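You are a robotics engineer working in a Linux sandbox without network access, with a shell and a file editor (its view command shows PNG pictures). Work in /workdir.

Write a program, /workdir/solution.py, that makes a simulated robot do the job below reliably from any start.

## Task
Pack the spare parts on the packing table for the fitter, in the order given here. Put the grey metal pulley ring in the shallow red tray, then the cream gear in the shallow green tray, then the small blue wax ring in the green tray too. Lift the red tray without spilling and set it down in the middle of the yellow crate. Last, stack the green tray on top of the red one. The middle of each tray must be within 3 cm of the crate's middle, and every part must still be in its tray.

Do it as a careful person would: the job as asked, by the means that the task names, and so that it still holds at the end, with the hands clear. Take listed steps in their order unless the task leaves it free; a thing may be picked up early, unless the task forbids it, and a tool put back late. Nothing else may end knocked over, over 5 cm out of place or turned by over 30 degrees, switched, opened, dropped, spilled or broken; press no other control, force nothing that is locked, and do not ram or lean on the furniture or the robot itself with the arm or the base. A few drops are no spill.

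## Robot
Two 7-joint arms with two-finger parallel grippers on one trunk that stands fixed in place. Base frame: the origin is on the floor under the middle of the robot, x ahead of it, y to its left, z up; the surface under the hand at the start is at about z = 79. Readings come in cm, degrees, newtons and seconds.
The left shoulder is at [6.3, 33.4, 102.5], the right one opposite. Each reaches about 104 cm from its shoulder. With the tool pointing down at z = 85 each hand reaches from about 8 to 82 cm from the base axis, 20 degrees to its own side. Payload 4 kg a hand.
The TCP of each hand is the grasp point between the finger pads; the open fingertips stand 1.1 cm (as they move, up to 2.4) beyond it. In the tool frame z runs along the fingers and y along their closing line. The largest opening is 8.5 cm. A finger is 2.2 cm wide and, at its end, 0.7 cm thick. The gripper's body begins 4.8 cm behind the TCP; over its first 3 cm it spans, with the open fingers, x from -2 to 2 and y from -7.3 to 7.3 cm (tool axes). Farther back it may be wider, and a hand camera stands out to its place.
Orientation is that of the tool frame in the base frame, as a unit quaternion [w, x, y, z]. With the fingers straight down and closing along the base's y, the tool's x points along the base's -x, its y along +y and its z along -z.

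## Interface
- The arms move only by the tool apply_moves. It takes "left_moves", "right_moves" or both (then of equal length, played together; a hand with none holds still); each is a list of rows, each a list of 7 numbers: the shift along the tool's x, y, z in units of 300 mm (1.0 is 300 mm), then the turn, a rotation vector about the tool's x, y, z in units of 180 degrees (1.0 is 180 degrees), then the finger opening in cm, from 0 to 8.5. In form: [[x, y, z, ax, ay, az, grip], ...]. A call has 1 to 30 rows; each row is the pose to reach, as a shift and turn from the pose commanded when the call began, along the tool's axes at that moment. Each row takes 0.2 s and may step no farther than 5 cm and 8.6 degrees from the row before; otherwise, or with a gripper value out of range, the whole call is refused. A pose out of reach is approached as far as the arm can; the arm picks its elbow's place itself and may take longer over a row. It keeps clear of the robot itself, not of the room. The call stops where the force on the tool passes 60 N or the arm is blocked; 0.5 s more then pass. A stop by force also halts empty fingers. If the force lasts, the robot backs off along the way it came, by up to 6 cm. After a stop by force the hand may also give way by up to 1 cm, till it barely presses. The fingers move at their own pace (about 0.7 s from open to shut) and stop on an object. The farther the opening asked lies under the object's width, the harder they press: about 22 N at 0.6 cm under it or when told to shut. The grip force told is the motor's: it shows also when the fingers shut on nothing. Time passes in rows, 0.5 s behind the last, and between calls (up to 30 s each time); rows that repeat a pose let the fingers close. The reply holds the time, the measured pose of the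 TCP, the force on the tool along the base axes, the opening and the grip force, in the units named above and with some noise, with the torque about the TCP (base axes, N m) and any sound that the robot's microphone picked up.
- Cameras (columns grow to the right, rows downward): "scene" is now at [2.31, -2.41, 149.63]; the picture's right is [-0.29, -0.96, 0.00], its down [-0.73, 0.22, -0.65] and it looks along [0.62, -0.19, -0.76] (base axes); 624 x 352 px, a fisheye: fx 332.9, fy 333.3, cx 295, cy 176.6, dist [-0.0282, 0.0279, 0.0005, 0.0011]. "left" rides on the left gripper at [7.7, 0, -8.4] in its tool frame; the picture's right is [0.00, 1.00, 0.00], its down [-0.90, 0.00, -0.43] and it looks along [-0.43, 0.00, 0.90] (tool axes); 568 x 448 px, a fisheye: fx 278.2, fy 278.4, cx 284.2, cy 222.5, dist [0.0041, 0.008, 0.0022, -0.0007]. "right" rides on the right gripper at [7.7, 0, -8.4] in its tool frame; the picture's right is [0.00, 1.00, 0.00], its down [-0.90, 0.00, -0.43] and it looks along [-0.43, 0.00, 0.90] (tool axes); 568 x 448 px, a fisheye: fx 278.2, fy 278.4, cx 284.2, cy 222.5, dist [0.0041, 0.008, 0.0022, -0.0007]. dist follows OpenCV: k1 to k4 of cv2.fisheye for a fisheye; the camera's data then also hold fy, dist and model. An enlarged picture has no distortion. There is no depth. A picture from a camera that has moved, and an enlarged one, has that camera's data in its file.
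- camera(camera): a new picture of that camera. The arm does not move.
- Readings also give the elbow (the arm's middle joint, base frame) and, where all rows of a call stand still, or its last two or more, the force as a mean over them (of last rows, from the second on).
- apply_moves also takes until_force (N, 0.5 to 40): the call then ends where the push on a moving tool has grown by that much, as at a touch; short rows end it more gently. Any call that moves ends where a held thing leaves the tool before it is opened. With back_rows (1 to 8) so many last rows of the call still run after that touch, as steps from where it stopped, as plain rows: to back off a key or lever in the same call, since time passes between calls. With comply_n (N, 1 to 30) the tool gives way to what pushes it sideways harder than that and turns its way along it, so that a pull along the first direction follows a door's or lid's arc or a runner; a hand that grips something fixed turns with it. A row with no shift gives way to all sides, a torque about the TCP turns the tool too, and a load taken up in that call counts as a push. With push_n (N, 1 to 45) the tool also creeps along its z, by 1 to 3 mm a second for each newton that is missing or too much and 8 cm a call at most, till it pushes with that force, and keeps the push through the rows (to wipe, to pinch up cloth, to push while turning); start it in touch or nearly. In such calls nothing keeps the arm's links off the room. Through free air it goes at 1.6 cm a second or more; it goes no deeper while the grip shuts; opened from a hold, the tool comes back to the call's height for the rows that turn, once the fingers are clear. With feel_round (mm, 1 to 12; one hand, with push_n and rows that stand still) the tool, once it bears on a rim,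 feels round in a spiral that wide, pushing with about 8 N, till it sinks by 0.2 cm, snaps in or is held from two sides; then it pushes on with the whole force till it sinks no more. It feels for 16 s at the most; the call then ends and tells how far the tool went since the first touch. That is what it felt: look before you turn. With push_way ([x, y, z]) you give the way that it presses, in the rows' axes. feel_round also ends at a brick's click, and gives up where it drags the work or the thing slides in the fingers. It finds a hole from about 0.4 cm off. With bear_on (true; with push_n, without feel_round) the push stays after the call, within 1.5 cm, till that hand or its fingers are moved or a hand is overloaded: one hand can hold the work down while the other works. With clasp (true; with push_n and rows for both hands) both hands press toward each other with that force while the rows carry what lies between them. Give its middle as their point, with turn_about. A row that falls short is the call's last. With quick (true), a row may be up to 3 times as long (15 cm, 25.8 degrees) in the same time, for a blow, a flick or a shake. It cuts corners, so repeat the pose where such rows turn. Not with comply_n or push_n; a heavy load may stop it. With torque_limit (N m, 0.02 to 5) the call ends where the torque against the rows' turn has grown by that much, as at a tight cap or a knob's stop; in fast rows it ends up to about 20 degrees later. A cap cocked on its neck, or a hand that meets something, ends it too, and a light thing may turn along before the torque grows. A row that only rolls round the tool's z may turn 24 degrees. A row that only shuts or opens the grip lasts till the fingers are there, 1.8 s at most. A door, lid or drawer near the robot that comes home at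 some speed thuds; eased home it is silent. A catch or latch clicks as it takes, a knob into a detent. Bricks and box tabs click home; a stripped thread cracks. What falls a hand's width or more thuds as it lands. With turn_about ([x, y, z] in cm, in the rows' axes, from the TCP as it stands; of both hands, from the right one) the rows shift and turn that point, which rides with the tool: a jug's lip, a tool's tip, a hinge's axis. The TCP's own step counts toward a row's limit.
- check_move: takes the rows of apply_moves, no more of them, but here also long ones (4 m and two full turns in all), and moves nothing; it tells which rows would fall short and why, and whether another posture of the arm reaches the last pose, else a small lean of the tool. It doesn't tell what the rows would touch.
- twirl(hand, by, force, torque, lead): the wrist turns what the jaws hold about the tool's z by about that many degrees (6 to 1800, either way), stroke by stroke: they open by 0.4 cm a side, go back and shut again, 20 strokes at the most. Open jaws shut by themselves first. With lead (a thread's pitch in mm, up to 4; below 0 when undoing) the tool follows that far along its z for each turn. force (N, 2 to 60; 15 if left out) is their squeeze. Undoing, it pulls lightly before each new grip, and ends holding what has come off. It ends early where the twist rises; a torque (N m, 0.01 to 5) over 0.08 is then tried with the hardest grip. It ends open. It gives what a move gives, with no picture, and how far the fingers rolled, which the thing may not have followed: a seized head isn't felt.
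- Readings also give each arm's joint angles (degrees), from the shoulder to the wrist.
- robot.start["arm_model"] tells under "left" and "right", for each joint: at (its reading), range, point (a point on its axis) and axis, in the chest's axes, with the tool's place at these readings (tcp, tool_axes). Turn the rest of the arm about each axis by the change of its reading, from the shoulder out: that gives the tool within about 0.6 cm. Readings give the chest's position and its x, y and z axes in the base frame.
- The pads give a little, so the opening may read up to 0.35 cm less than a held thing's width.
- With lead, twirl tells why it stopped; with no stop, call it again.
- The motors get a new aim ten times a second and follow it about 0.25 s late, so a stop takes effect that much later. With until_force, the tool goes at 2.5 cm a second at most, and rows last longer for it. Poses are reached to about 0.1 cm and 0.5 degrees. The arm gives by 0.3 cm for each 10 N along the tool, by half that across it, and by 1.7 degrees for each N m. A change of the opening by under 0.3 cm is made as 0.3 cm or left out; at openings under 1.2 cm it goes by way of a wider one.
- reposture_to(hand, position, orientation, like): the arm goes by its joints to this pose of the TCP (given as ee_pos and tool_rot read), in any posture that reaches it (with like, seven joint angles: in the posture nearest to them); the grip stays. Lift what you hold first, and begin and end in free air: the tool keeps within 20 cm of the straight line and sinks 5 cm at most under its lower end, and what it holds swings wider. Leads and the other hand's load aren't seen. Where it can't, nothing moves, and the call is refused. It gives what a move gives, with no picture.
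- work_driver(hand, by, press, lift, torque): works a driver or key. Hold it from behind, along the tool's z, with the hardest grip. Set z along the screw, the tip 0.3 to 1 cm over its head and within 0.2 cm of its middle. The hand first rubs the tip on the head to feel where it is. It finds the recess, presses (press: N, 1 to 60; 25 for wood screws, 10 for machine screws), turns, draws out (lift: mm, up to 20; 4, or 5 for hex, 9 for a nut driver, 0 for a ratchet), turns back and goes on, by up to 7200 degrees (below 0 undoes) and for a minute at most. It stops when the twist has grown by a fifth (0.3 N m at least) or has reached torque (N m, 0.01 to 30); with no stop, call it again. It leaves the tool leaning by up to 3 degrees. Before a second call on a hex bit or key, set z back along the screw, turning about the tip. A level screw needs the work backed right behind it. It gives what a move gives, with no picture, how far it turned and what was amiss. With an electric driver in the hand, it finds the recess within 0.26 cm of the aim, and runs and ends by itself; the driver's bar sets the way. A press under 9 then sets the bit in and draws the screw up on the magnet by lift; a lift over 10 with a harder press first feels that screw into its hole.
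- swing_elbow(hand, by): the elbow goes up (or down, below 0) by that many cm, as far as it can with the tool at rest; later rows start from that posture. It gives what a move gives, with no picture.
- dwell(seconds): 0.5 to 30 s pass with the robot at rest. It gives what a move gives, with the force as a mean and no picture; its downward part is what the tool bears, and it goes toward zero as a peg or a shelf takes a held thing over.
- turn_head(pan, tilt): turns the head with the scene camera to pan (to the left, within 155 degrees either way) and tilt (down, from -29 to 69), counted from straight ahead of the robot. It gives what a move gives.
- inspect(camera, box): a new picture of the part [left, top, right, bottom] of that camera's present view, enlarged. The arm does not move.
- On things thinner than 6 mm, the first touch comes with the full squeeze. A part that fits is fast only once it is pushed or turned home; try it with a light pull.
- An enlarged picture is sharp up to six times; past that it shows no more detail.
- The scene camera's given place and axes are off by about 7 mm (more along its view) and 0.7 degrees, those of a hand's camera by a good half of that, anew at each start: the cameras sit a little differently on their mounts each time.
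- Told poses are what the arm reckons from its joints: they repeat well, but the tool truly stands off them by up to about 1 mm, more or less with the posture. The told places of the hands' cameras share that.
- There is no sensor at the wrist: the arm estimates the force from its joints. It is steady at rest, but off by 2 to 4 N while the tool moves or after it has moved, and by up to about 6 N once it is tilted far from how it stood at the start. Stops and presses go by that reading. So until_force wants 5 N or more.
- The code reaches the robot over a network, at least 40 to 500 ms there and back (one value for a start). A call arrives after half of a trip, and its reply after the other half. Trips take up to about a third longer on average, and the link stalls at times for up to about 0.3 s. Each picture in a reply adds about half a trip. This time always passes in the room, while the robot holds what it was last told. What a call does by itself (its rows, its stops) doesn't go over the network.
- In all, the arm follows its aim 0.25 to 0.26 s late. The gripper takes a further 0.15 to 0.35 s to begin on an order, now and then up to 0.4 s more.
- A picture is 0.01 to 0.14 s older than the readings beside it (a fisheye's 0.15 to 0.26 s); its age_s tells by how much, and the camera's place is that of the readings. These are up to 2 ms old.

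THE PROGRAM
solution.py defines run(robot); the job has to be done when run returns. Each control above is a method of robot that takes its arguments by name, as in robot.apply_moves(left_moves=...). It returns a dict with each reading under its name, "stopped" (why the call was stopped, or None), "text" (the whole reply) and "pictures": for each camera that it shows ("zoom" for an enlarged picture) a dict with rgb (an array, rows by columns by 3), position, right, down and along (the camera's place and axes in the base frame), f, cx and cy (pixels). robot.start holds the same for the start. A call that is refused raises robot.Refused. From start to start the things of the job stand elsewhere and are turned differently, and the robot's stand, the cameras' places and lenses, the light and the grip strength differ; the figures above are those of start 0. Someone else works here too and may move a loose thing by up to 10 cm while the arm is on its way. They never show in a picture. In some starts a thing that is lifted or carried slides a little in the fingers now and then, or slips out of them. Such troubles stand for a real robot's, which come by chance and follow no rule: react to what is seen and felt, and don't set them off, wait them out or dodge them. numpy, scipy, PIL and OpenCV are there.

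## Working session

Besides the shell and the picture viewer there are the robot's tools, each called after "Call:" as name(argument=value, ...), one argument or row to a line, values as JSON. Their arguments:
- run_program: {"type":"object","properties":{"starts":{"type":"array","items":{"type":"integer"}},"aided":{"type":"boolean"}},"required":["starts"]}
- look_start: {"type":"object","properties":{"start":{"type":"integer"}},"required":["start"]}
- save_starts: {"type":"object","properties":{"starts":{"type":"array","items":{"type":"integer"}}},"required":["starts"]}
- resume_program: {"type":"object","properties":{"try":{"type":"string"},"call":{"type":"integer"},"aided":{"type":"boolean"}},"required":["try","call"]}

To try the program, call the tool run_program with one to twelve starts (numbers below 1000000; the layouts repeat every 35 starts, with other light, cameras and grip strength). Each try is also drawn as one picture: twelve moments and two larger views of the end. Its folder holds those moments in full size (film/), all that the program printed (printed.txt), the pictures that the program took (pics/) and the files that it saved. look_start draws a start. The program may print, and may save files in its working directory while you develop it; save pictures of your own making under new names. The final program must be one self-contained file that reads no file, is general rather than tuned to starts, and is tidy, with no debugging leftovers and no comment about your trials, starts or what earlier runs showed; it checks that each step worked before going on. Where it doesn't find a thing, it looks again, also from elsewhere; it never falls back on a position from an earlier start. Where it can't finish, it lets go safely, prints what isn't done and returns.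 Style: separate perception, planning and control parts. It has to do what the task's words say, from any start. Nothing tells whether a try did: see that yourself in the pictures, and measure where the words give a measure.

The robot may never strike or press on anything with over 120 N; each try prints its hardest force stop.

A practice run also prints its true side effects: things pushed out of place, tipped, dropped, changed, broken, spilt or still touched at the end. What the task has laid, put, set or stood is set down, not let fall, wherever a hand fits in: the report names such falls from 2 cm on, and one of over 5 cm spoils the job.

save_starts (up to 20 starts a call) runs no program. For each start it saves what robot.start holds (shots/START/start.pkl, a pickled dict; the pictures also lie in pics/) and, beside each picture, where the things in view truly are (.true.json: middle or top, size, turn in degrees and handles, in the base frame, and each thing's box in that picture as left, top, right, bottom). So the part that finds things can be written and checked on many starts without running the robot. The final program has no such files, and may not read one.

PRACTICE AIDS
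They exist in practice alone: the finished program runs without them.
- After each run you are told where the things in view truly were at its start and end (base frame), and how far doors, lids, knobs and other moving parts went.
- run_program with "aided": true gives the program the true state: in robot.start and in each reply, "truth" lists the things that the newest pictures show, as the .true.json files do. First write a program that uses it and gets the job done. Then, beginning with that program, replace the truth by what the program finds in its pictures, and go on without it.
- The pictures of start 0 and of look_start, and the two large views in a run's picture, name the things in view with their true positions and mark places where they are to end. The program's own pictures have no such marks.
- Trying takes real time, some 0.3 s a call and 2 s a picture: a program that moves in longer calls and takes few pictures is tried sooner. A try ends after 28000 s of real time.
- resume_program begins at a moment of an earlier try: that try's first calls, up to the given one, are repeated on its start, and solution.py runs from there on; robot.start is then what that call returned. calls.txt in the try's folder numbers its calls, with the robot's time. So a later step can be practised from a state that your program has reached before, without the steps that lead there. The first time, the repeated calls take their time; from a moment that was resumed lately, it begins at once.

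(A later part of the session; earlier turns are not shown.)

```bash
cd /workdir && cat src/a_head.py src/b_see.py
```

```text
"""Packs three spare parts into two trays and stacks the trays in the crate.

Lengths are in cm and angles in degrees, in the robot's base frame. The file has five parts:
the things of the job, perception, planning, control, and the job that ties them together.
"""
import contextlib
import itertools
from collections import Counter
from dataclasses import dataclass

import cv2
import numpy as np
from scipy.optimize import least_squares
from scipy.spatial import cKDTree
from scipy.spatial.transform import Rotation

# ======================================================================================
# Geometry and the things of the job
# ======================================================================================

TABLE_Z = 79.0
TABLE_FRONT, ROBOT_FRONT = 28.0, 14.0          # the table surely begins by this x; the robot ends at that one
WORK_AREA = ((14.0, 122.0), (-100.0, 100.0))   # the x and y ranges in which things are sought
UP = np.array([0.0, 0.0, 1.0])
HANDS = ("left", "right")


def turn(vector):
    """The rotation matrix of a rotation vector."""
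    return cv2.Rodrigues(np.radians(np.asarray(vector, float)))[0]


def turn_vector(matrix):
    return Rotation.from_matrix(matrix).as_rotvec(degrees=True)


def wrap(angle, period=360.0):
    return (angle + period / 2) % period - period / 2


def length(vectors):
    return np.linalg.norm(vectors, axis=-1)


def balls(points, radius):
    return np.column_stack([points, np.full(len(points), radius)])


class Pose:
    """A rigid placement: a position p and a rotation matrix R."""

    def __init__(self, p=(0, 0, 0), R=np.eye(3)):
        self.p = np.asarray(p, float)
        self.R = np.asarray(R, float)

    @classmethod
    def level(cls, x, y, z, heading):
        return cls((x, y, z), turn((0, 0, heading)))

    def __matmul__(self, other):
        return Pose(self.place(other.p), self.R @ other.R)

    def inverse(self):
        return Pose(-self.p @ self.R, self.R.T)

    def place(self, points):
        return np.asarray(points) @ self.R.T + self.p

    def local(self, points):
        return (np.asarray(points) - self.p) @ self.R

    def nudged(self, change):
        """This pose after a shift and a turn (six numbers) along its own axes."""
        return self @ Pose(change[:3], turn(change[3:]))

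    def raised(self, by):
        return Pose(self.p + by * UP, self.R)

    @property
    def heading(self):
        """The turn about the vertical, told by the pose's y axis."""
        return np.degrees(np.arctan2(-self.R[0, 1], self.R[1, 1]))

    @property
    def tilt(self):
        return np.degrees(np.arccos(min(1.0, abs(self.R[2, 2]))))


WALL, LIP, LIP_DEPTH = 0.4, 0.8, 0.8   # of trays and crate; the floor is as thick as the wall


@dataclass(frozen=True, eq=False)
class Box:
    """An open box with a lip round its top. Its pose is the middle of its underside, x along it."""
    name: str
    half: tuple       # half the length and the width over the walls
    height: float
    colour: object    # tells its pixels from their red, green and blue, with the table as white

    @property
    def profile(self):
        """The corners of a wall's cross-section that can form the outline: (outward, up)."""
        return np.array([(LIP - 0.06, self.height - 0.06), (LIP - 0.06, self.height - LIP_DEPTH), (0, 0.05)])


@dataclass(frozen=True, eq=False)
class Part:
    """A round part that lies flat. Its place is the middle of its underside."""
    name: str
    radius: float
    height: float
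    circles: tuple    # radii of the edges on its top
    face: tuple       # the radii between which its colour shows
    hole: float       # radius of a hole that looks dark, if it has one
    colour: tuple     # brightness, warmth and tint of the face, with the table as white
    spot: float       # how far from the middle of its tray it is laid


RED = Box("red tray", (10.0, 7.0), 3.5, lambda r, g, b: (r > 0.2) & (np.maximum(g, b) < 0.29 * r))
GREEN = Box("green tray", (10.0, 7.0), 3.5, lambda r, g, b: (g > 0.15) & (r < 0.45 * g) & (b < 0.7 * g))
CRATE = Box("yellow crate", (20.0, 13.0), 10.0,
            lambda r, g, b: (r > 0.3) & (g > 0.55 * r) & (g < r) & (b < 0.35 * g))
BOXES = (CRATE, RED, GREEN)

PULLEY = Part("pulley ring", 4.0, 2.0, (4.0, 2.27), (2.6, 3.5), 0.0, (0.70, -0.10, -0.01), 0.0)
GEAR = Part("gear", 3.15, 2.2, (0.8,), (1.1, 2.4), 0.6, (0.85, 0.115, 0.03), 3.0)
WAX = Part("wax ring", 2.0, 1.6, (2.0, 0.6), (0.9, 1.6), 0.45, (0.90, -0.36, 0.02), 3.9)
PARTS = (PULLEY, GEAR, WAX)


GOALS = {PULLEY: RED, GEAR: GREEN, WAX: GREEN, RED: CRATE, GREEN: RED}   # in the order of the job
CENTRE_TOLERANCE = 2.4   # for a tray's middle in the crate, less than allowed by what a camera may err


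def seat(thing, box):
    """How high above a box's underside a thing rests: on its floor or, if too large, on its rim."""
    return box.height if thing in BOXES and thing.half >= box.half else WALL


def has_moved(old, new):
    return length(new.p - old.p) > 1.5 or length(turn_vector(old.R.T @ new.R)) > 6

# ======================================================================================
# Perception
# ======================================================================================

def disc(radius):
    size = 2 * int(round(radius)) + 1
    return cv2.getStructuringElement(cv2.MORPH_ELLIPSE, (size, size))


def grown(mask, radius):
    return cv2.dilate(mask.astype(np.uint8), disc(radius)) > 0


def cleaned(mask, radius):
    """The mask without its specks and thin lines."""
    return cv2.morphologyEx(mask.astype(np.uint8), cv2.MORPH_OPEN, disc(radius)) > 0


def at_the_edge(mask):
    """Those blobs of a mask that reach the picture's edge."""
    _, labels = cv2.connectedComponents(np.pad(mask, 1, constant_values=True).astype(np.uint8))
    return (labels == labels[0, 0])[1:-1, 1:-1]


def sample(image, pixels):
    """The image's values at a grid of pixel positions; zero outside it."""
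    return cv2.remap(image, pixels.astype(np.float32), None, cv2.INTER_LINEAR)


def plane_grid(area, z, step):
    """Points on a level plane; rows run along x and columns along y."""
    x, y = np.meshgrid(*(np.arange(low, high, step) for low, high in area), indexing="ij")
    return np.stack([x, y, np.full_like(x, z)], axis=-1)


def area_around(point, half):
    return [(point[0] - half, point[0] + half), (point[1] - half, point[1] + half)]


class Camera:
    """What is learnt about one camera: its colour cast and how it really sits on its mount."""

    def __init__(self, name):
        self.name = name
        self.cast = None
        self.mount = np.zeros(6)
        self.spread = np.repeat((0.7, 0.7) if name == "scene" else (0.4, 0.4), 3)
        self.calibrated = False


class View:
    """One picture, balanced so that the table is white, with its camera's geometry.

    The robot's limbs may hide anything in it, and the crate's rim may hide the trays; both are given as balls.
    """

    def __init__(self, camera, picture, limbs, rim):
        self.camera = camera
        self.told = Pose(picture["position"], Rotation.from_matrix(
            np.array([picture["right"], picture["down"], picture["along"]]).T).as_matrix())
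        self.focal = np.array([picture["f"], picture.get("fy", picture["f"])])
        self.centre = np.array([picture["cx"], picture["cy"]])
        self.angles = np.linspace(0, 1.5, 600)
        if "dist" in picture:
            self.radii = self.angles * np.polyval([*picture["dist"][::-1], 1], self.angles ** 2)
        else:
            self.radii = np.tan(self.angles)
        raw = np.asarray(picture["rgb"], np.float32)
        self.size = np.array(raw.shape[1::-1])
        on_limbs = self._cover(limbs)
        self.rgb = self._balance(raw, on_limbs)
        smooth = cv2.GaussianBlur(self.rgb, (0, 0), 0.8)
        self.brightness = smooth.max(axis=2)
        self.saturation = 1 - smooth.min(axis=2) / (self.brightness + 1e-3)
        self.hidden = on_limbs | at_the_edge(cleaned(self.brightness < 0.2, 4))   # the black fingers and corners
        self.patches = {box: self._patch(box, box.colour(*np.moveaxis(smooth, 2, 0))) for box in BOXES}
        self._in_front = {CRATE: [self.patches[RED], self.patches[GREEN]],
                          RED: [self.patches[GREEN], self._cover(rim)], GREEN: [self._cover(rim)]}
        self._outlines = {}

    @property
    def pose(self):
        return self.told.nudged(self.camera.mount)

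    def project(self, points):
        local = self.pose.local(points)
        off_axis = length(local[..., :2]) + 1e-9
        radius = np.interp(np.arctan2(off_axis, local[..., 2]), self.angles, self.radii)
        return self.centre + self.focal * local[..., :2] * (radius / off_axis)[..., None]

    def rays(self, pixels):
        """Unit directions, in the camera's axes, of the rays through these pixels."""
        flat = (pixels - self.centre) / self.focal
        radius = length(flat) + 1e-9
        angle = np.interp(radius, self.radii, self.angles)
        return np.concatenate([flat * (np.sin(angle) / radius)[..., None], np.cos(angle)[..., None]], axis=-1)

    def on_plane(self, pixels, z):
        pose = self.pose
        rays = self.rays(pixels) @ pose.R.T
        return pose.p + rays * ((z - pose.p[2]) / np.minimum(rays[..., 2], -1e-3))[..., None]

    def lookup(self, mask, pixels):
        """A mask's values at pixel positions; False outside the picture."""
        index = np.round(pixels).astype(int)
        inside = np.all((index >= 0) & (index < self.size), axis=-1)
        index = np.clip(index, 0, self.size - 1)
        return inside & mask[index[..., 1], index[..., 0]]

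    def _cover(self, shape):
        """The pixels that a set of balls (x, y, z, radius) covers."""
        mask = np.zeros(self.size[::-1], np.uint8)
        local = self.pose.local(shape[:, :3])
        for ball, pixel, ahead, distance in zip(shape, self.project(shape[:, :3]), local[:, 2], length(local)):
            if ahead > 0 and distance > 1.5 * ball[3]:
                radius = 1.1 * self.focal[0] * np.arcsin(ball[3] / distance)
                cv2.circle(mask, tuple(int(v) for v in pixel), int(radius), 1, -1)
        return mask > 0

    def _balance(self, raw, on_limbs):
        """Takes out the camera's colour cast, which stays, and its exposure, which varies."""
        pixels = self.project(plane_grid(((26, 100), (-65, 65)), TABLE_Z, 1.0)).reshape(-1, 2)
        columns, rows = np.round(pixels[self.lookup(~on_limbs, pixels)]).astype(int).T
        colours = raw[rows, columns] if len(rows) > 200 else raw[::8, ::8].reshape(-1, 3)
        if self.camera.cast is None:
            pale = colours[(colours.min(axis=1) > 0.68 * colours.max(axis=1)) & (colours.min(axis=1) > 70)]
            if (pale.max(axis=1) < 245).sum() > 100:
                pale = pale[pale.max(axis=1) < 245]
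            white = np.median(pale, axis=0) if len(pale) else np.ones(3)
            self.camera.cast = (white / white.mean()).astype(np.float32)
        levels = (colours / self.camera.cast).max(axis=1)
        white = np.percentile(levels[levels >= 0.3 * levels.max()], 70)
        return raw / self.camera.cast / np.float32(white)

    def outline(self, box):
        """Rays, in the camera's axes, to the border of the patch that has the box's colour."""
        if box not in self._outlines:
            border = self._border(self.patches[box], np.any([self.hidden, *self._in_front[box]], axis=0))
            self._outlines[box] = self.rays(border[self._outermost(self.patches[box], border)])
        return self._outlines[box]

    def _outermost(self, patch, border):
        """Which points of a border lie near the patch's hull, and so not round a label or a thing in front."""
        if not len(border):
            return np.zeros(0, bool)
        pixels = np.argwhere(patch & grown(~patch, 1))[:, ::-1]
        hull = cv2.convexHull(self.on_plane(pixels, TABLE_Z)[:, :2].astype(np.float32))
        return np.array([cv2.pointPolygonTest(hull, point, True) < 1.5
                         for point in self.on_plane(border, TABLE_Z)[:, :2].tolist()])

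    def _patch(self, box, mask):
        """The largest blob of the box's colour over the table, with the blobs that lie close by."""
        _, labels, stats, middles = cv2.connectedComponentsWithStats(cleaned(mask, 1).astype(np.uint8))
        places = self.on_plane(middles, TABLE_Z + box.height / 2)[:, :2]
        low, high = np.array(WORK_AREA).T
        areas = stats[:, cv2.CC_STAT_AREA] * np.all((places > low) & (places < high), axis=1)
        areas[0] = 0
        near = length(places - places[areas.argmax()]) < 1.8 * box.half[0]
        return (near & (areas > max(60, 0.03 * areas.max())))[labels]

    def _border(self, patch, hidden):
        """Points on a patch's outer border, to a fraction of a pixel, where nothing hides it."""
        contours, _ = cv2.findContours(patch.astype(np.uint8), cv2.RETR_EXTERNAL, cv2.CHAIN_APPROX_NONE)
        if not contours:
            return np.zeros((0, 2))
        points = np.concatenate(contours)[:, 0]
        points = points[::max(1, len(points) // 300)]
        soft = cv2.GaussianBlur(cv2.drawContours(np.zeros(patch.shape, np.float32), contours, -1, 1, -1), (0, 0), 2)
        normals = -np.stack([cv2.Sobel(soft, -1, 1, 0), cv2.Sobel(soft, -1, 0, 1)], -1)[points[:, 1], points[:, 0]]
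        normals /= length(normals)[:, None] + 1e-9
        steps = np.arange(-1.5, 4.1, 0.25)
        tracks = points[:, None] + steps[:, None] * normals[:, None]
        colours = sample(self.rgb, tracks)
        contrast = colours[:, 0] - colours[:, -1]
        share = np.einsum("nsc,nc->ns", colours - colours[:, -1:], contrast) / (length(contrast)[:, None] ** 2 + 1e-6)
        crossing = steps[0] + 0.25 * (np.clip((share - 0.5) * 4 + 0.5, 0, 1).sum(axis=1) - 0.5)
        clear = self.lookup(~grown(hidden, 2), tracks).all(axis=1) & (length(contrast) > 0.3)
        return (points + crossing[:, None] * normals)[clear]


# ---- trays and crate: their outline is fitted to the border of their colour ----

SIDES = np.array([(1, 0), (-1, 0), (0, 1), (0, -1)])


def side_gaps(box, pose, eye, rays):
    """How far each ray passes outside each of the box's four sides, and the angle that 1 cm spans there."""
    origin, rays = pose.local(eye.p), rays @ (eye.R.T @ pose.R)
    fall = np.minimum(rays[:, 2], -1e-3)
    outward, heights = box.profile.T
    ranges = (heights[:, None] - origin[2]) / fall
    across = rays[:, :2] @ SIDES.T
    gaps = SIDES @ origin[:2] + ranges[..., None] * across - np.repeat(box.half, 2) - outward[:, None, None]
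    return gaps.min(axis=0), -fall[:, None] / np.hypot(fall[:, None], across) / ranges[0][:, None]


def outline_errors(box, pose, view, eye=None):
    """How many pixels each border point lies outside the box's outline, and by which side it lies."""
    gaps, scale = side_gaps(box, pose, eye or view.pose, view.outline(box))
    errors = gaps * scale * view.focal[0]
    return errors.max(axis=1), errors.argmax(axis=1)


def softened(errors, scale):
    """Errors whose squares grow ever more slowly beyond the scale, so that stray points count little."""
    return np.sign(errors) * scale * np.sqrt(np.log1p((errors / scale) ** 2))


def solve(residuals, count, steps):
    """Least squares from zero, first lenient toward large errors and then strict."""
    values = np.zeros(count)
    for scale in (4.0, 0.8):
        values = least_squares(residuals, values, args=(scale,), method="lm", max_nfev=steps * (count + 1)).x
    return values


def fit_box(box, pose, views, spread, pivot=None):
    """The pose that fits the views best; spread tells how freely it may shift and turn about the pivot."""
    spread = np.asarray(spread, float)
    free = spread > 0
    pivot = pivot or pose
    offset = pivot.inverse() @ pose

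    def changed(values):
        change = np.zeros(6)
        change[free] = values * spread[free]
        return pivot.nudged(change) @ offset

    def residuals(values, scale):
        errors = [softened(outline_errors(box, changed(values), view)[0], scale) for view in views]
        return np.concatenate([*errors, 2 * values])

    return changed(solve(residuals, free.sum(), 25))


def guess_box(box, view, z):
    """Two rough level poses, crosswise to each other, with the box pushed up against the border of its colour."""
    eye, guesses = view.pose, []
    for heading in range(0, 180, 3):
        frame = Pose.level(0, 0, z, heading)
        gaps, _ = side_gaps(box, frame, eye, view.outline(box))
        reach = np.percentile(gaps, 97, axis=0)
        for x, y in itertools.product(*((high, -low, (high - low) / 2) for high, low in reach.reshape(2, 2))):
            errors = (gaps - SIDES @ (x, y)).max(axis=1)
            guesses.append((np.exp(-(errors / 0.8) ** 2).sum() - 2 * (errors > 1.5).sum(), heading, x, y))
    best = max(guesses)
    other = max(guess for guess in guesses if abs(wrap(guess[1] - best[1], 180)) > 45)
    return [Pose.level(0, 0, z, heading) @ Pose((x, y, 0)) for _, heading, x, y in (best, other)]


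class Sighting:
    """How well a box's pose agrees with one view."""

    def __init__(self, box, pose, view):
        self.box, self.pose, self.view = box, pose, view
        self.range = length(pose.p - view.pose.p)
        errors, sides = outline_errors(box, pose, view)
        tolerance = 1.5 if view.camera.calibrated else 2.5
        on_edge = np.abs(errors) < tolerance
        self.score = on_edge.mean() - 2 * (errors > 2 * tolerance).mean()
        rays = view.outline(box) @ view.pose.R.T
        drop = (pose.p[2] + box.height - view.pose.p[2]) / np.minimum(rays[:, 2], -1e-3)
        rim = pose.local(view.pose.p + rays * drop[:, None])
        self.seen = np.array([len(np.unique(np.round(rim[on_edge & (sides == side), 1 - side // 2])))
                              for side in range(4)])   # cm of each side that lie on the border

    @property
    def fits(self):
        return self.score > 0.45 and self.seen.sum() >= 10

    @property
    def pinned(self):
        """An end and a flank are seen, so that the box cannot slide either way."""
        return self.fits and min(self.seen[:2].max(), self.seen[2:].max()) >= self.box.half[0] / 2

    @property
    def certain(self):
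        """Enough is seen to tell the box's length from its width, too."""
        return self.pinned and ((self.seen >= 5).sum() >= 3 or self.seen.max() > 2 * self.box.half[1] + 4)


def sight_box(box, view, floor, expected=None):
    """Finds a box; floor tells its height at a place. A part of it will do where it was expected."""
    if len(view.outline(box)) < 30:
        return None
    rise = 0 if view.camera.calibrated else 1

    def standing(pose, shift, twist):
        level = Pose.level(*pose.p[:2], floor(pose.p), pose.heading)
        return Sighting(box, fit_box(box, level, [view], (shift, shift, rise, 0, 0, twist)), view)

    guesses = guess_box(box, view, floor(guess_box(box, view, TABLE_Z)[0].p))
    best = max((standing(guess, 10, 30) for guess in guesses), key=lambda sighting: sighting.score)
    trusted = best.certain and abs(best.pose.p[2] - floor(best.pose.p)) < 4
    if expected is not None:
        followed = standing(expected, 1, 3)
        if followed.pinned and followed.score > best.score - 0.1 and length(followed.pose.p - expected.p) < 3:
            best, trusted = followed, True
    if box is not CRATE and view.camera.calibrated and best.score < 0.8:
        leaning = max((Sighting(box, fit_box(box, guess, [view], (5, 5, 3, 15, 15, 15)), view) for guess in guesses),
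                      key=lambda sighting: sighting.score)
        if leaning.certain and leaning.seen.min() >= 5 and leaning.score > max(0.8, best.score + 0.15):
            best, trusted = leaning, True
    return best if trusted else None


def sight_hold(box, tool, hold, views):
    """The tool's pose in the frame of a tray that it holds; the tray may have slid and tipped in the fingers."""
    views = [view for view in views if len(view.outline(box)) >= 30]
    if not views:
        return hold
    side = np.sign(hold.inverse().p[1])
    starts = [tool.nudged((0, 0, 0, side * tipped, 0, 0)) @ hold.inverse() for tipped in (0, -15, 15, 35)]
    fits = [fit_box(box, start, views, (2.0, 0.15, 1.5, 5.0, 10.0, 1.5), tool) for start in starts]
    return max(fits, key=lambda pose: sum(Sighting(box, pose, view).score for view in views)).inverse() @ tool


def adjust(sightings):
    """The cameras' mounts and the boxes' poses by which the sightings agree best, and each sighting's error."""
    cameras = list({s.view.camera: None for s in sightings})
    poses = {s.box: Pose.level(*s.pose.p[:2], TABLE_Z, s.pose.heading)
             for s in sorted(sightings, key=lambda s: s.score * s.seen.sum())}
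    split = 6 * len(cameras)

    def explain(values):
        mounts = {camera: change * camera.spread for camera, change in zip(cameras, values[:split].reshape(-1, 6))}
        boxes = {box: poses[box].nudged((x, y, 0, 0, 0, angle))
                 for box, (x, y, angle) in zip(poses, values[split:].reshape(-1, 3))}
        errors = [outline_errors(s.box, boxes[s.box], s.view, s.view.told.nudged(mounts[s.view.camera]))[0]
                  for s in sightings]
        return mounts, boxes, errors

    def residuals(values, scale):
        return np.concatenate([softened(np.concatenate(explain(values)[2]), scale), 4 * values[:split]])

    mounts, boxes, errors = explain(solve(residuals, split + 3 * len(poses), 12))
    return mounts, boxes, [np.median(np.abs(error)) for error in errors]


def calibrate(sightings):
    """Sets the cameras' mounts from those sightings that agree; returns the boxes' poses, or None if too few do."""
    sightings = list(sightings)
    while True:
        tray_views = Counter(s.view.camera.name for s in sightings if s.box is not CRATE)
        if min(tray_views[hand] for hand in HANDS) < 2 or not tray_views["scene"]:
            return None
        mounts, poses, errors = adjust(sightings)
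        if max(errors) < 1.0:
            break
        del sightings[np.argmax(errors)]
    for camera, mount in mounts.items():
        camera.mount, camera.calibrated = mount, True
    return poses


# ---- the parts: round edges of known size about a face of known colour ----

def part_scores(part, view, grid, step):
    """For each point of a grid at the height of the part's top: how much it looks like the part's middle."""
    pixels = view.project(grid)
    image = sample(view.rgb, pixels)
    visible = view.lookup(~view.hidden, pixels).astype(np.float32)
    reach = np.arange(-int(part.radius / step) - 3, int(part.radius / step) + 4) * step
    x, y = np.meshgrid(reach, reach, indexing="ij")
    radius, angle = np.hypot(x, y), np.arctan2(y, x)

    def mean(values, weights, phase=1):
        return cv2.filter2D(values, -1, (weights * phase / weights.sum()).astype(np.float32))

    blur = max(step, 0.18 if part is GEAR else 0.07)
    smooth = cv2.GaussianBlur(image, (0, 0), 0.8 * blur / step)
    along_x, along_y = (slope * (blur / step) for slope in np.gradient(smooth, axis=(0, 1)))
    usable = cv2.erode(visible, disc(2 * blur / step))
    weight = usable / ((along_x ** 2 + along_y ** 2).sum(axis=2) + 0.04 ** 2)
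    even, odd = (along_x ** 2 - along_y ** 2).sum(axis=2) * weight, 2 * (along_x * along_y).sum(axis=2) * weight
    rings = [np.exp(-0.5 * ((radius - circle) / blur) ** 2) for circle in part.circles]
    roundness = np.mean([mean(even, ring, np.cos(2 * angle)) + mean(odd, ring, np.sin(2 * angle)) for ring in rings], axis=0)

    on_face = (radius > part.face[0]) & (radius < part.face[1])
    red, green, blue = np.moveaxis(mean(image, on_face), 2, 0)
    level = (red + green + blue) / 3 + 1e-3
    brightness, warmth, tint = part.colour
    mismatch = (((level - brightness) / 0.25) ** 2 + (((red - blue) / level - warmth) / (0.04 + 0.35 * abs(warmth))) ** 2
                + (((green - (red + blue) / 2) / level - tint) / 0.12) ** 2)
    score = np.maximum(roundness, 0) * np.exp(-0.5 * mismatch)
    if part.hole:
        score *= np.clip((1 - mean(image.mean(axis=2), radius < part.hole) / level) / 0.25, 0, 1)
    return score * (mean(visible, on_face) > 0.7)


def best_match(part, view, area, floor_z, step):
    """The likeliest place of the part within an area, on a floor at floor_z, and its score."""
    margin = part.radius + 3 * step
    grid = plane_grid([(low - margin, high + margin) for low, high in area], floor_z + part.height, step)
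    inner = (slice(int(margin / step), -int(margin / step)),) * 2
    scores, grid = part_scores(part, view, grid, step)[inner], grid[inner]
    index = np.unravel_index(scores.argmax(), scores.shape)
    return grid[index] - part.height * UP, float(scores[index])
```

```bash
cd /workdir && cat src/c_world.py src/d_plan.py
```

```text
# ---- what is known about the table ----

def rim_gap(box, pose, points):
    """How far points lie outside the middle line of a box's rim, seen from above; negative inside."""
    over = np.abs(pose.local(points)[..., :2]) - box.half - (LIP - WALL) / 2
    return length(np.maximum(over, 0)) + np.minimum(over.max(axis=-1), 0)


def aligned(pose, like):
    """A box looks the same after half a turn; this is the one of its two poses that is nearer to like."""
    return pose.nudged((0, 0, 0, 0, 0, 180 * round(wrap(like.heading - pose.heading) / 180)))


class World:
    """The poses of the job's things, and the space that other objects take up."""

    def __init__(self):
        self.poses = {}
        self._cells = np.concatenate([plane_grid(WORK_AREA, TABLE_Z + z, 2.0).reshape(-1, 3) for z in range(1, 12, 2)])
        self._coloured = np.zeros(len(self._cells), bool)
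        self._empty = np.zeros(len(self._cells), bool)
        self._clutter = None

    def boxes_under(self, thing, point):
        """The boxes that would bear the thing at this point."""
        lower = BOXES if thing in PARTS else BOXES[:BOXES.index(thing)]
        return [box for box in lower if box in self.poses and rim_gap(box, self.poses[box], point) < 0]

    def floor(self, thing, point):
        """The height at which the thing would rest at this point."""
        return max([TABLE_Z] + [self.poses[box].p[2] + seat(thing, box) for box in self.boxes_under(thing, point)])

    def rests_in(self, thing, box):
        return (thing in self.poses and box in self.boxes_under(thing, self.poses[thing].p)
                and self.poses[thing].p[2] > self.poses[box].p[2] + WALL / 2)

    def contents(self, thing):
        return [other for other in self.poses if self.rests_in(other, thing)]

    def rim(self):
        """Balls (x, y, z, radius) along the crate's rim."""
        if CRATE not in self.poses:
            return np.zeros((0, 4))
        x, y = np.add(CRATE.half, (LIP - WALL) / 2)
        corners = [(*corner, CRATE.height) for corner in ((x, y), (-x, y), (-x, -y), (x, -y), (x, y))]
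        points = np.concatenate([np.linspace(a, b, 50) for a, b in zip(corners, corners[1:])])
        return balls(self.poses[CRATE].place(points), 0.9)

    def update(self, thing, pose):
        """Notes a thing's pose. What rests in it goes along if it has really moved."""
        old, moved = self.poses.get(thing), {}
        if old is not None and thing in BOXES:
            pose = aligned(pose, old)
            if has_moved(old, pose):
                moved = {other: pose @ old.inverse() @ self.poses[other] for other in self.contents(thing)}
        for other, new in {thing: pose, **moved}.items():
            self.poses[other] = new if other in BOXES else Pose(new.p)

    def spot(self, thing, view):
        """Seeks a thing in a view and notes where it is; tells whether it was seen."""
        if thing in BOXES:
            sighting = self.sight(thing, view)
            pose = sighting and sighting.pose
        else:
            pose = self._sight_part(thing, view)
        if pose is not None:
            self.update(thing, pose)
        return pose is not None

    def notice_moves(self, view, boxes):
        """Notes those of these boxes that a view shows to have moved."""
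        for box in boxes:
            sighting = box in self.poses and self.sight(box, view)
            if sighting and sighting.certain and has_moved(self.poses[box], aligned(sighting.pose, self.poses[box])):
                self.update(box, sighting.pose)

    def sight(self, box, view):
        sighting = sight_box(box, view, lambda point: self.floor(box, point), self.poses.get(box))
        return sighting if sighting and (view.camera.name == "scene" or sighting.range < 55) else None

    def _sight_part(self, part, view):
        if view.camera.name == "scene":
            place, score = best_match(part, view, WORK_AREA, TABLE_Z, 0.3)
            return Pose((*place[:2], self.floor(part, place))) if score > 0.3 else None
        eye = view.pose.p
        matches = []
        for z in {TABLE_Z, self.poses[part].p[2] if part in self.poses else TABLE_Z}:
            matches.append(best_match(part, view, area_around(eye, min(32, 1.4 * (eye[2] - z))), z, 0.2))
        place, _ = max(matches, key=lambda match: match[1])
        z = self.floor(part, place)
        place, score = best_match(part, view, area_around(place, 3), z, 0.2)
        if score < 0.42:
            return None
        return Pose(best_match(part, view, area_around(place, 0.5), z, 0.05)[0])

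    def carve(self, view):
        """Other objects show by their strong colours; where bare table shows, the space before it is empty."""
        boxes = grown(np.any(list(view.patches.values()), axis=0), 3)
        coloured = cleaned((view.saturation > 0.58) & (view.brightness > 0.3) & ~boxes & ~view.hidden, 2)
        bare = (view.saturation < 0.2) & (view.brightness > 0.5) & ~view.hidden
        reach = 3.0 * view.focal[0] / (view.pose.p[2] - TABLE_Z)
        near_colour = cv2.distanceTransform((~coloured).astype(np.uint8), cv2.DIST_L2, 3) < reach
        pixels = view.project(self._cells)
        over_table = view.on_plane(pixels, TABLE_Z)[:, 0] > TABLE_FRONT
        self._coloured |= view.lookup(coloured, pixels) & over_table
        self._empty |= view.lookup(bare & ~near_colour, pixels)
        self._clutter = None

    @property
    def clutter(self):
        if self._clutter is None:
            taken = self._coloured & ~self._empty
            for box in BOXES:
                if box in self.poses:
                    taken &= rim_gap(box, self.poses[box], self._cells) > 2
            self._clutter = cKDTree(self._cells[taken])
        return self._clutter

    def clearance(self, points, moving=None):
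        """The distance from each point to the nearest obstacle, but for the thing that is being moved."""
        gaps = [points[..., 0] - ROBOT_FRONT, self.clutter.query(points, distance_upper_bound=12)[0] - 1]
        exempt = [moving, *self.contents(moving)]
        for thing, pose in self.poses.items():
            if thing in exempt:
                continue
            if thing in BOXES:
                aside = np.abs(rim_gap(thing, pose, points)) - (LIP + WALL) / 2
            else:
                aside = length(points[..., :2] - pose.p[:2]) - thing.radius
            gaps.append(np.hypot(np.maximum(aside, 0), np.maximum(pose.local(points)[..., 2] - thing.height, 0)))
        return np.min(gaps, axis=0)

    def is_placed(self, thing):
        if not self.rests_in(thing, GOALS[thing]):
            return False
        if thing in PARTS:
            return True
        pose = self.poses[thing]
        return (length((pose.p - self.poses[CRATE].p)[:2]) < CENTRE_TOLERANCE and pose.tilt < 3
                and abs(pose.p[2] - self.floor(thing, pose.p)) < 0.7)


# ======================================================================================
# Planning
# ======================================================================================

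SIDE = {"left": 1, "right": -1}
WRIST_TO_TCP = 30.95
REACH = (25.0, 72.0)   # the wrist's least and greatest distance from the shoulder
ROLL_LIMIT = 145.0
WIDE_OPEN = 8.5
HOVER = 5.0            # the last look before a grasp is taken this far above it
MARGIN = 2.5           # kept from all obstacles on the way
SAG = 4.0              # a held tray that hangs by up to this angle is levelled by leaning the hand
DROOP = 14.0           # how far the free end of a tray may sink if it tips in the fingers


@dataclass(frozen=True)
class Pace:
    """The longest shift and turn of one row, and the rows taken to get up to them."""
    shift: float
    turn: float
    ramp: int


BRISK, STEADY, GENTLE = Pace(4.2, 8.0, 2), Pace(3.2, 7.0, 2), Pace(2.6, 5.5, 3)
SLOW, CREEP = Pace(1.0, 2.0, 2), Pace(0.5, 2.0, 1)


def shoulder(hand):
    return np.array([6.0, 33.0 * SIDE[hand], 102.5])


def to_wrist(hand, tool):
    return tool.p - WRIST_TO_TCP * tool.R[:, 2] - shoulder(hand)


def bearing(vector):
    return np.degrees(np.arctan2(vector[1], vector[0]))


def roll(hand, tool):
    """About how far the arm's last joint stands from its middle, counted like a heading."""
    return wrap(tool.heading - bearing(to_wrist(hand, tool)) - 180)


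def tool_pose(point, heading, tilt=0.0):
    """Fingers down. The camera is opposite the heading, and a tilt swings the fingers toward it."""
    return Pose(point, turn((0, 0, heading)) @ turn((0, tilt, 0)) @ np.diag([-1.0, 1.0, -1.0]))


def within_reach(hand, tool):
    """The tool's pose, shifted toward or away from the shoulder if the arm needs that."""
    wrist = to_wrist(hand, tool)
    radius = length(wrist[:2])
    near, far = (np.sqrt(max(limit ** 2 - wrist[2] ** 2, 20.0 ** 2)) for limit in REACH)
    return Pose(tool.p + np.append(wrist[:2], 0) * (np.clip(radius, near, far) / radius - 1), tool.R)


def parking_pose(hand):
    return tool_pose((28.0, 52.0 * SIDE[hand], 106.0), 180 + 45 * SIDE[hand])


def viewpoint(hand, point, height=19.0, twist=0.0):
    """A tool pose from which the hand's camera looks down on a point."""
    out = point - shoulder(hand)
    tilt = np.clip(1.4 * (length(out[:2]) - 60), 0, 35) if twist == 0 else 0.0
    return within_reach(hand, tool_pose(point, bearing(out) + 180 + twist, tilt).nudged((-2, 0, -height, 0, 0, 0)))


def calibration_poses(hand, point):
    """Views of one point from different heights and sides, with the wrist rolled differently."""
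    stations = ((70, (0, -5, 0), 21), (0, (4, 2, 0), 28), (-70, (-3, 4, 0), 21))
    return [viewpoint(hand, point + np.multiply(shift, (1, SIDE[hand], 1)), height, twist * SIDE[hand])
            for twist, shift, height in stations]


def lookouts(start):
    """Points that between them let the hands' cameras cover the table, the nearest first."""
    points = [np.array([x, y, TABLE_Z]) for x in (34, 58, 80) for y in (-52, -18, 18, 52)]
    return sorted(points, key=lambda point: length(point - start))


def fingertip(opening):
    """How far the fingertips stand beyond the TCP."""
    return np.interp(opening, (1.25, 4.0, 6.0, 8.5), (2.42, 2.24, 1.89, 1.10))


def hand_shape(opening):
    """Balls (x, y, z, radius) that fill the gripper and its camera, in the tool frame."""
    tip, pad = fingertip(opening), opening / 2
    finger = [(x, pad + 0.35, tip - back, 0.45) for x in (-0.7, 0.7) for back in (0.4, 1.5, 2.6)]
    finger += [(0, pad + 0.8, tip - 3.9, 1.1), (0, 2.2 + 0.8 * pad, tip - 5.8, 1.7), (0, 4.6 + 0.25 * pad, -7.5, 1.9)]
    body = [(0, 0, -6.8, 2.2), (0, 0, -11, 4.6), (0, 0, -16, 4.8), (0, 0, -22, 5.0)]
    camera = [(x, y, -9.5, 2.1) for x in (6.3, 8.7) for y in (-2.5, 0, 2.5)]
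    return np.array([(x, y * side, z, r) for x, y, z, r in finger for side in (-1, 1)] + body + camera)


def load_shape(thing, hold):
    """Balls that cover the underside of a held thing, in the tool frame."""
    half = thing.half if thing in BOXES else (thing.radius - 0.8,) * 2
    x, y = np.meshgrid(*(np.linspace(-h, h, int(h / 1.4) + 2) for h in half))
    return balls(hold.local(np.column_stack([x.ravel(), y.ravel(), np.full(x.size, 0.8)])), 0.8)


def clearances(world, tools, shape, moving=None):
    """For each tool pose: how far the shape stays from the obstacles."""
    points = np.array([tool.place(shape[:, :3]) for tool in tools])
    return (world.clearance(points, moving) - shape[:, 3]).min(axis=1)


def leg(hand, start, goal, pace, start_roll=None):
    """Poses, one a row, that swing the wrist round the shoulder. The wrist rolls the way that has room."""
    ends = [to_wrist(hand, start), to_wrist(hand, goal)]
    swing = wrap(bearing(ends[1]) - bearing(ends[0]))
    spin = wrap(goal.heading - start.heading)
    if start_roll is not None:
        spin += 360 * round((roll(hand, goal) - start_roll + swing - spin) / 360)
    leans = [turn((0, 0, -pose.heading)) @ pose.R for pose in (start, goal)]
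    lean = turn_vector(leans[0].T @ leans[1])
    unswung = turn((0, 0, -swing)) @ ends[1]

    def at(share):
        R = turn((0, 0, start.heading + share * spin)) @ leans[0] @ turn(share * lean)
        wrist = turn((0, 0, share * swing)) @ (ends[0] + share * (unswung - ends[0]))
        return Pose(shoulder(hand) + wrist + WRIST_TO_TCP * R[:, 2], R)

    speed = 10 * length(np.diff([at(share).p for share in np.linspace(0, 1, 11)], axis=0)).max()
    rows = int(max(speed / pace.shift, np.hypot(spin, length(lean)) / pace.turn)) + 1
    return [at(share) for share in np.cumsum(np.convolve(np.ones(rows), np.ones(pace.ramp))) / (rows * pace.ramp)]


def route(world, hand, start, start_roll, goal, shape, pace, moving=None):
    """Up, across and down again, no higher than the obstacles ask for."""
    for z in np.arange(max(start.p[2], goal.p[2]), max(start.p[2], goal.p[2], TABLE_Z + 32) + 0.5):
        up, over = (within_reach(hand, pose.raised(z - pose.p[2])) for pose in (start, goal))
        across = leg(hand, up, over, pace, start_roll)
        if clearances(world, [up, *across], shape, moving).min() >= MARGIN:
            break
    rise = leg(hand, start, up, pace) if length(up.p - start.p) > 0.3 else []
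    descent = leg(hand, over, goal, pace) if length(goal.p - over.p) > 0.01 else []
    return rise + rise[-1:] + across + across[-1:] * bool(descent) + descent


@dataclass
class Grasp:
    hand: str
    thing: object
    hold: Pose       # the tool in the thing's frame
    opening: float   # before the fingers close and after they let go
    width: float     # of what is between them

    @property
    def shape(self):
        return np.concatenate([hand_shape(self.width), load_shape(self.thing, self.hold)])

    @property
    def pace(self):
        return STEADY if self.thing in PARTS else GENTLE

    @property
    def settled(self):
        """The hold once the thing stands. A tray that has tipped in the fingers is pushed back as it lands."""
        if self.thing in PARTS:
            return self.hold
        tipped = np.degrees(np.arctan(-self.hold.R[2, 1] / self.hold.R[2, 2]))
        lip = Pose((0, 0, (self.thing.height - LIP_DEPTH / 2 - self.hold.p[2]) / self.hold.R[2, 2]))
        return (self.hold @ lip).nudged((0, 0, 0, tipped - np.clip(tipped, -SAG, SAG), 0, 0)) @ lip.inverse()

    def landing(self, pose):
        """The tool's poses as the thing's far edge first touches its place, and as the thing stands at that pose."""
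        last = pose @ self.settled
        edge = np.append(-self.settled.p[:2], 0)
        return Pose(last.p + pose.place(edge) - last.place(self.hold.local(edge)), last.R), last


def stretches(world, grasp, path):
    """Cuts a tray's path into short pieces, and into single rows where it would catch on something if it tipped."""
    drooping = load_shape(grasp.thing, grasp.hold) + (0, 0, DROOP, 0)
    piece = []
    for pose, room in zip(path, clearances(world, path, drooping, grasp.thing)):
        piece.append(pose)
        if room < MARGIN or len(piece) == 8:
            yield piece
            piece = []
    if piece:
        yield piece


def symmetries(thing):
    return [Pose.level(0, 0, 0, angle) for angle in range(0, 360, 15 if thing in PARTS else 180)]


def holds(thing):
    """The ways to take a thing, but for its symmetries, as (cost, hold, opening, width)."""
    if thing in PARTS:
        width = 2 * thing.radius
        for tilt, play in itertools.product((0, 10, 20, 30, 40, -10, -20, -30), (2.2, 1.2)):
            height = 0.3 + 0.9 * np.cos(np.radians(tilt)) + 1.1 * abs(np.sin(np.radians(tilt)))
            hold = tool_pose((0, 0, height), 0, tilt).nudged((0, 0, 0.9 - fingertip(width), 0, 0, 0))
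            yield (tilt / (20 if tilt > 0 else 14)) ** 2 + 2.2 - play, hold, min(WIDE_OPEN, width + play), width
    else:
        out = (LIP - WALL) / 2
        walls = ((0, (thing.half[0] + out, 0), 90), (3, (0, thing.half[1] + out), 0))
        for (cost, place, heading), flip, tilt in itertools.product(walls, (0, 180), (0, 15, -15)):
            yield cost + abs(tilt) / 5, tool_pose((*place, thing.height - 0.2), heading + flip, tilt), 3.0, WALL + LIP


def rests(world, thing):
    """The places for a thing in its goal, but for its symmetries, as (cost, pose in the goal's frame)."""
    goal = GOALS[thing]
    if thing in PARTS:
        corner = np.array(goal.half) - WALL - thing.radius - 1.3
        places = [(0, side * thing.spot, 0) for side in (-1, 1)] + [(4, *(corner * signs)) for signs in itertools.product((-1, 1), repeat=2)]
    else:
        places = [(0, 0, 0)] + [(3, 0, side * 1.4) for side in (-1, 1) if goal is CRATE]
    for cost, x, y in places:
        rest = Pose((x, y, seat(thing, goal)))
        others = [other for other in world.contents(goal) if other in PARTS and other is not thing]
        if thing in BOXES or all(length(world.poses[goal].place(rest.p) - world.poses[other].p) > thing.radius + other.radius + 0.7
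                                 for other in others):
            yield cost, rest


def headroom(world, thing, pose):
    """How far a thing must rise from this pose to be clear of the rims round it."""
    rims = [world.poses[box].p[2] + box.height for box in world.boxes_under(thing, pose.p)]
    return max([HOVER] + [rim + MARGIN + 1 - pose.p[2] for rim in rims])


def strain(hand, tool, lift):
    """How awkward a tool pose and the rise from it are for the arm; infinite if it cannot do them."""
    wrist = to_wrist(hand, tool)
    low, high, rolled = length(wrist), length(wrist + lift * UP), abs(roll(hand, tool))
    across = -SIDE[hand] * bearing(wrist)
    if low < REACH[0] or high > REACH[1] or rolled > ROLL_LIMIT or across > 85:
        return np.inf
    return (max(0, 31 - low) / 3) ** 2 + (max(0, high - 67) / 3) ** 2 + (rolled / 110) ** 4 + (max(0, across - 35) / 15) ** 2


def pose_costs(world, hand, thing, tools, opening, lift):
    costs = np.array([strain(hand, tool, lift) for tool in tools])
    usable = np.flatnonzero(np.isfinite(costs))
    if len(usable):
        room = clearances(world, [tools[i] for i in usable], hand_shape(opening), thing)
        costs[usable] += np.where(room > 0.1, 1.5 * np.maximum(0, 3 - room) ** 2, np.inf)
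    return costs


def placings(world, hand, thing, hold, opening):
    """All poses for a held thing in its goal's frame, with their costs and the wrist's rolls there."""
    goal = world.poses[GOALS[thing]]
    options = [(cost, rest @ symmetry) for cost, rest in rests(world, thing) for symmetry in symmetries(thing)]
    if not options:
        return [None], np.array([np.inf]), np.zeros(1)
    extra, poses = zip(*options)
    tools = [goal @ pose @ hold for pose in poses]
    costs = pose_costs(world, hand, thing, tools, opening, headroom(world, thing, goal @ poses[0])) + extra
    return poses, costs, np.array([roll(hand, tool) for tool in tools])


def plan_grasp(world, thing, failed):
    """The best grasp with which the thing can be both taken and put down, unlike those that have failed."""
    pose = world.poses[thing]
    lift = headroom(world, thing, pose) if thing in PARTS else CRATE.height + MARGIN
    best = (np.inf, None)
    for hand, (cost, hold, opening, width) in itertools.product(HANDS, holds(thing)):
        if cost >= best[0]:
            continue
        options = [symmetry @ hold for symmetry in symmetries(thing)]
        tools = [pose @ option for option in options]
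        costs = cost + pose_costs(world, hand, thing, tools, opening, lift)
        for other in failed:
            costs += [6 * np.exp(-(length(tool.p - other.p) / 4) ** 2 - (wrap(tool.heading - other.heading, 180) / 30) ** 2)
                      for tool in tools]
        if costs.min() >= best[0]:
            continue
        _, place_costs, place_rolls = placings(world, hand, thing, hold, opening)
        rolls = np.array([roll(hand, tool) for tool in tools])
        costs += (place_costs + np.abs(place_rolls - rolls[:, None]) / 150).min(axis=1) + np.abs(rolls) / 200
        if costs.min() < best[0]:
            best = costs.min(), Grasp(hand, thing, options[costs.argmin()], opening, width)
    return best[1]


def plan_rest(world, grasp, present_roll):
    """The best pose for the held thing in its goal's frame."""
    poses, costs, rolls = placings(world, grasp.hand, grasp.thing, grasp.settled, grasp.opening)
    costs = costs + np.abs(rolls - present_roll) / 150
    return poses[costs.argmin()] if np.isfinite(costs.min()) else None
```

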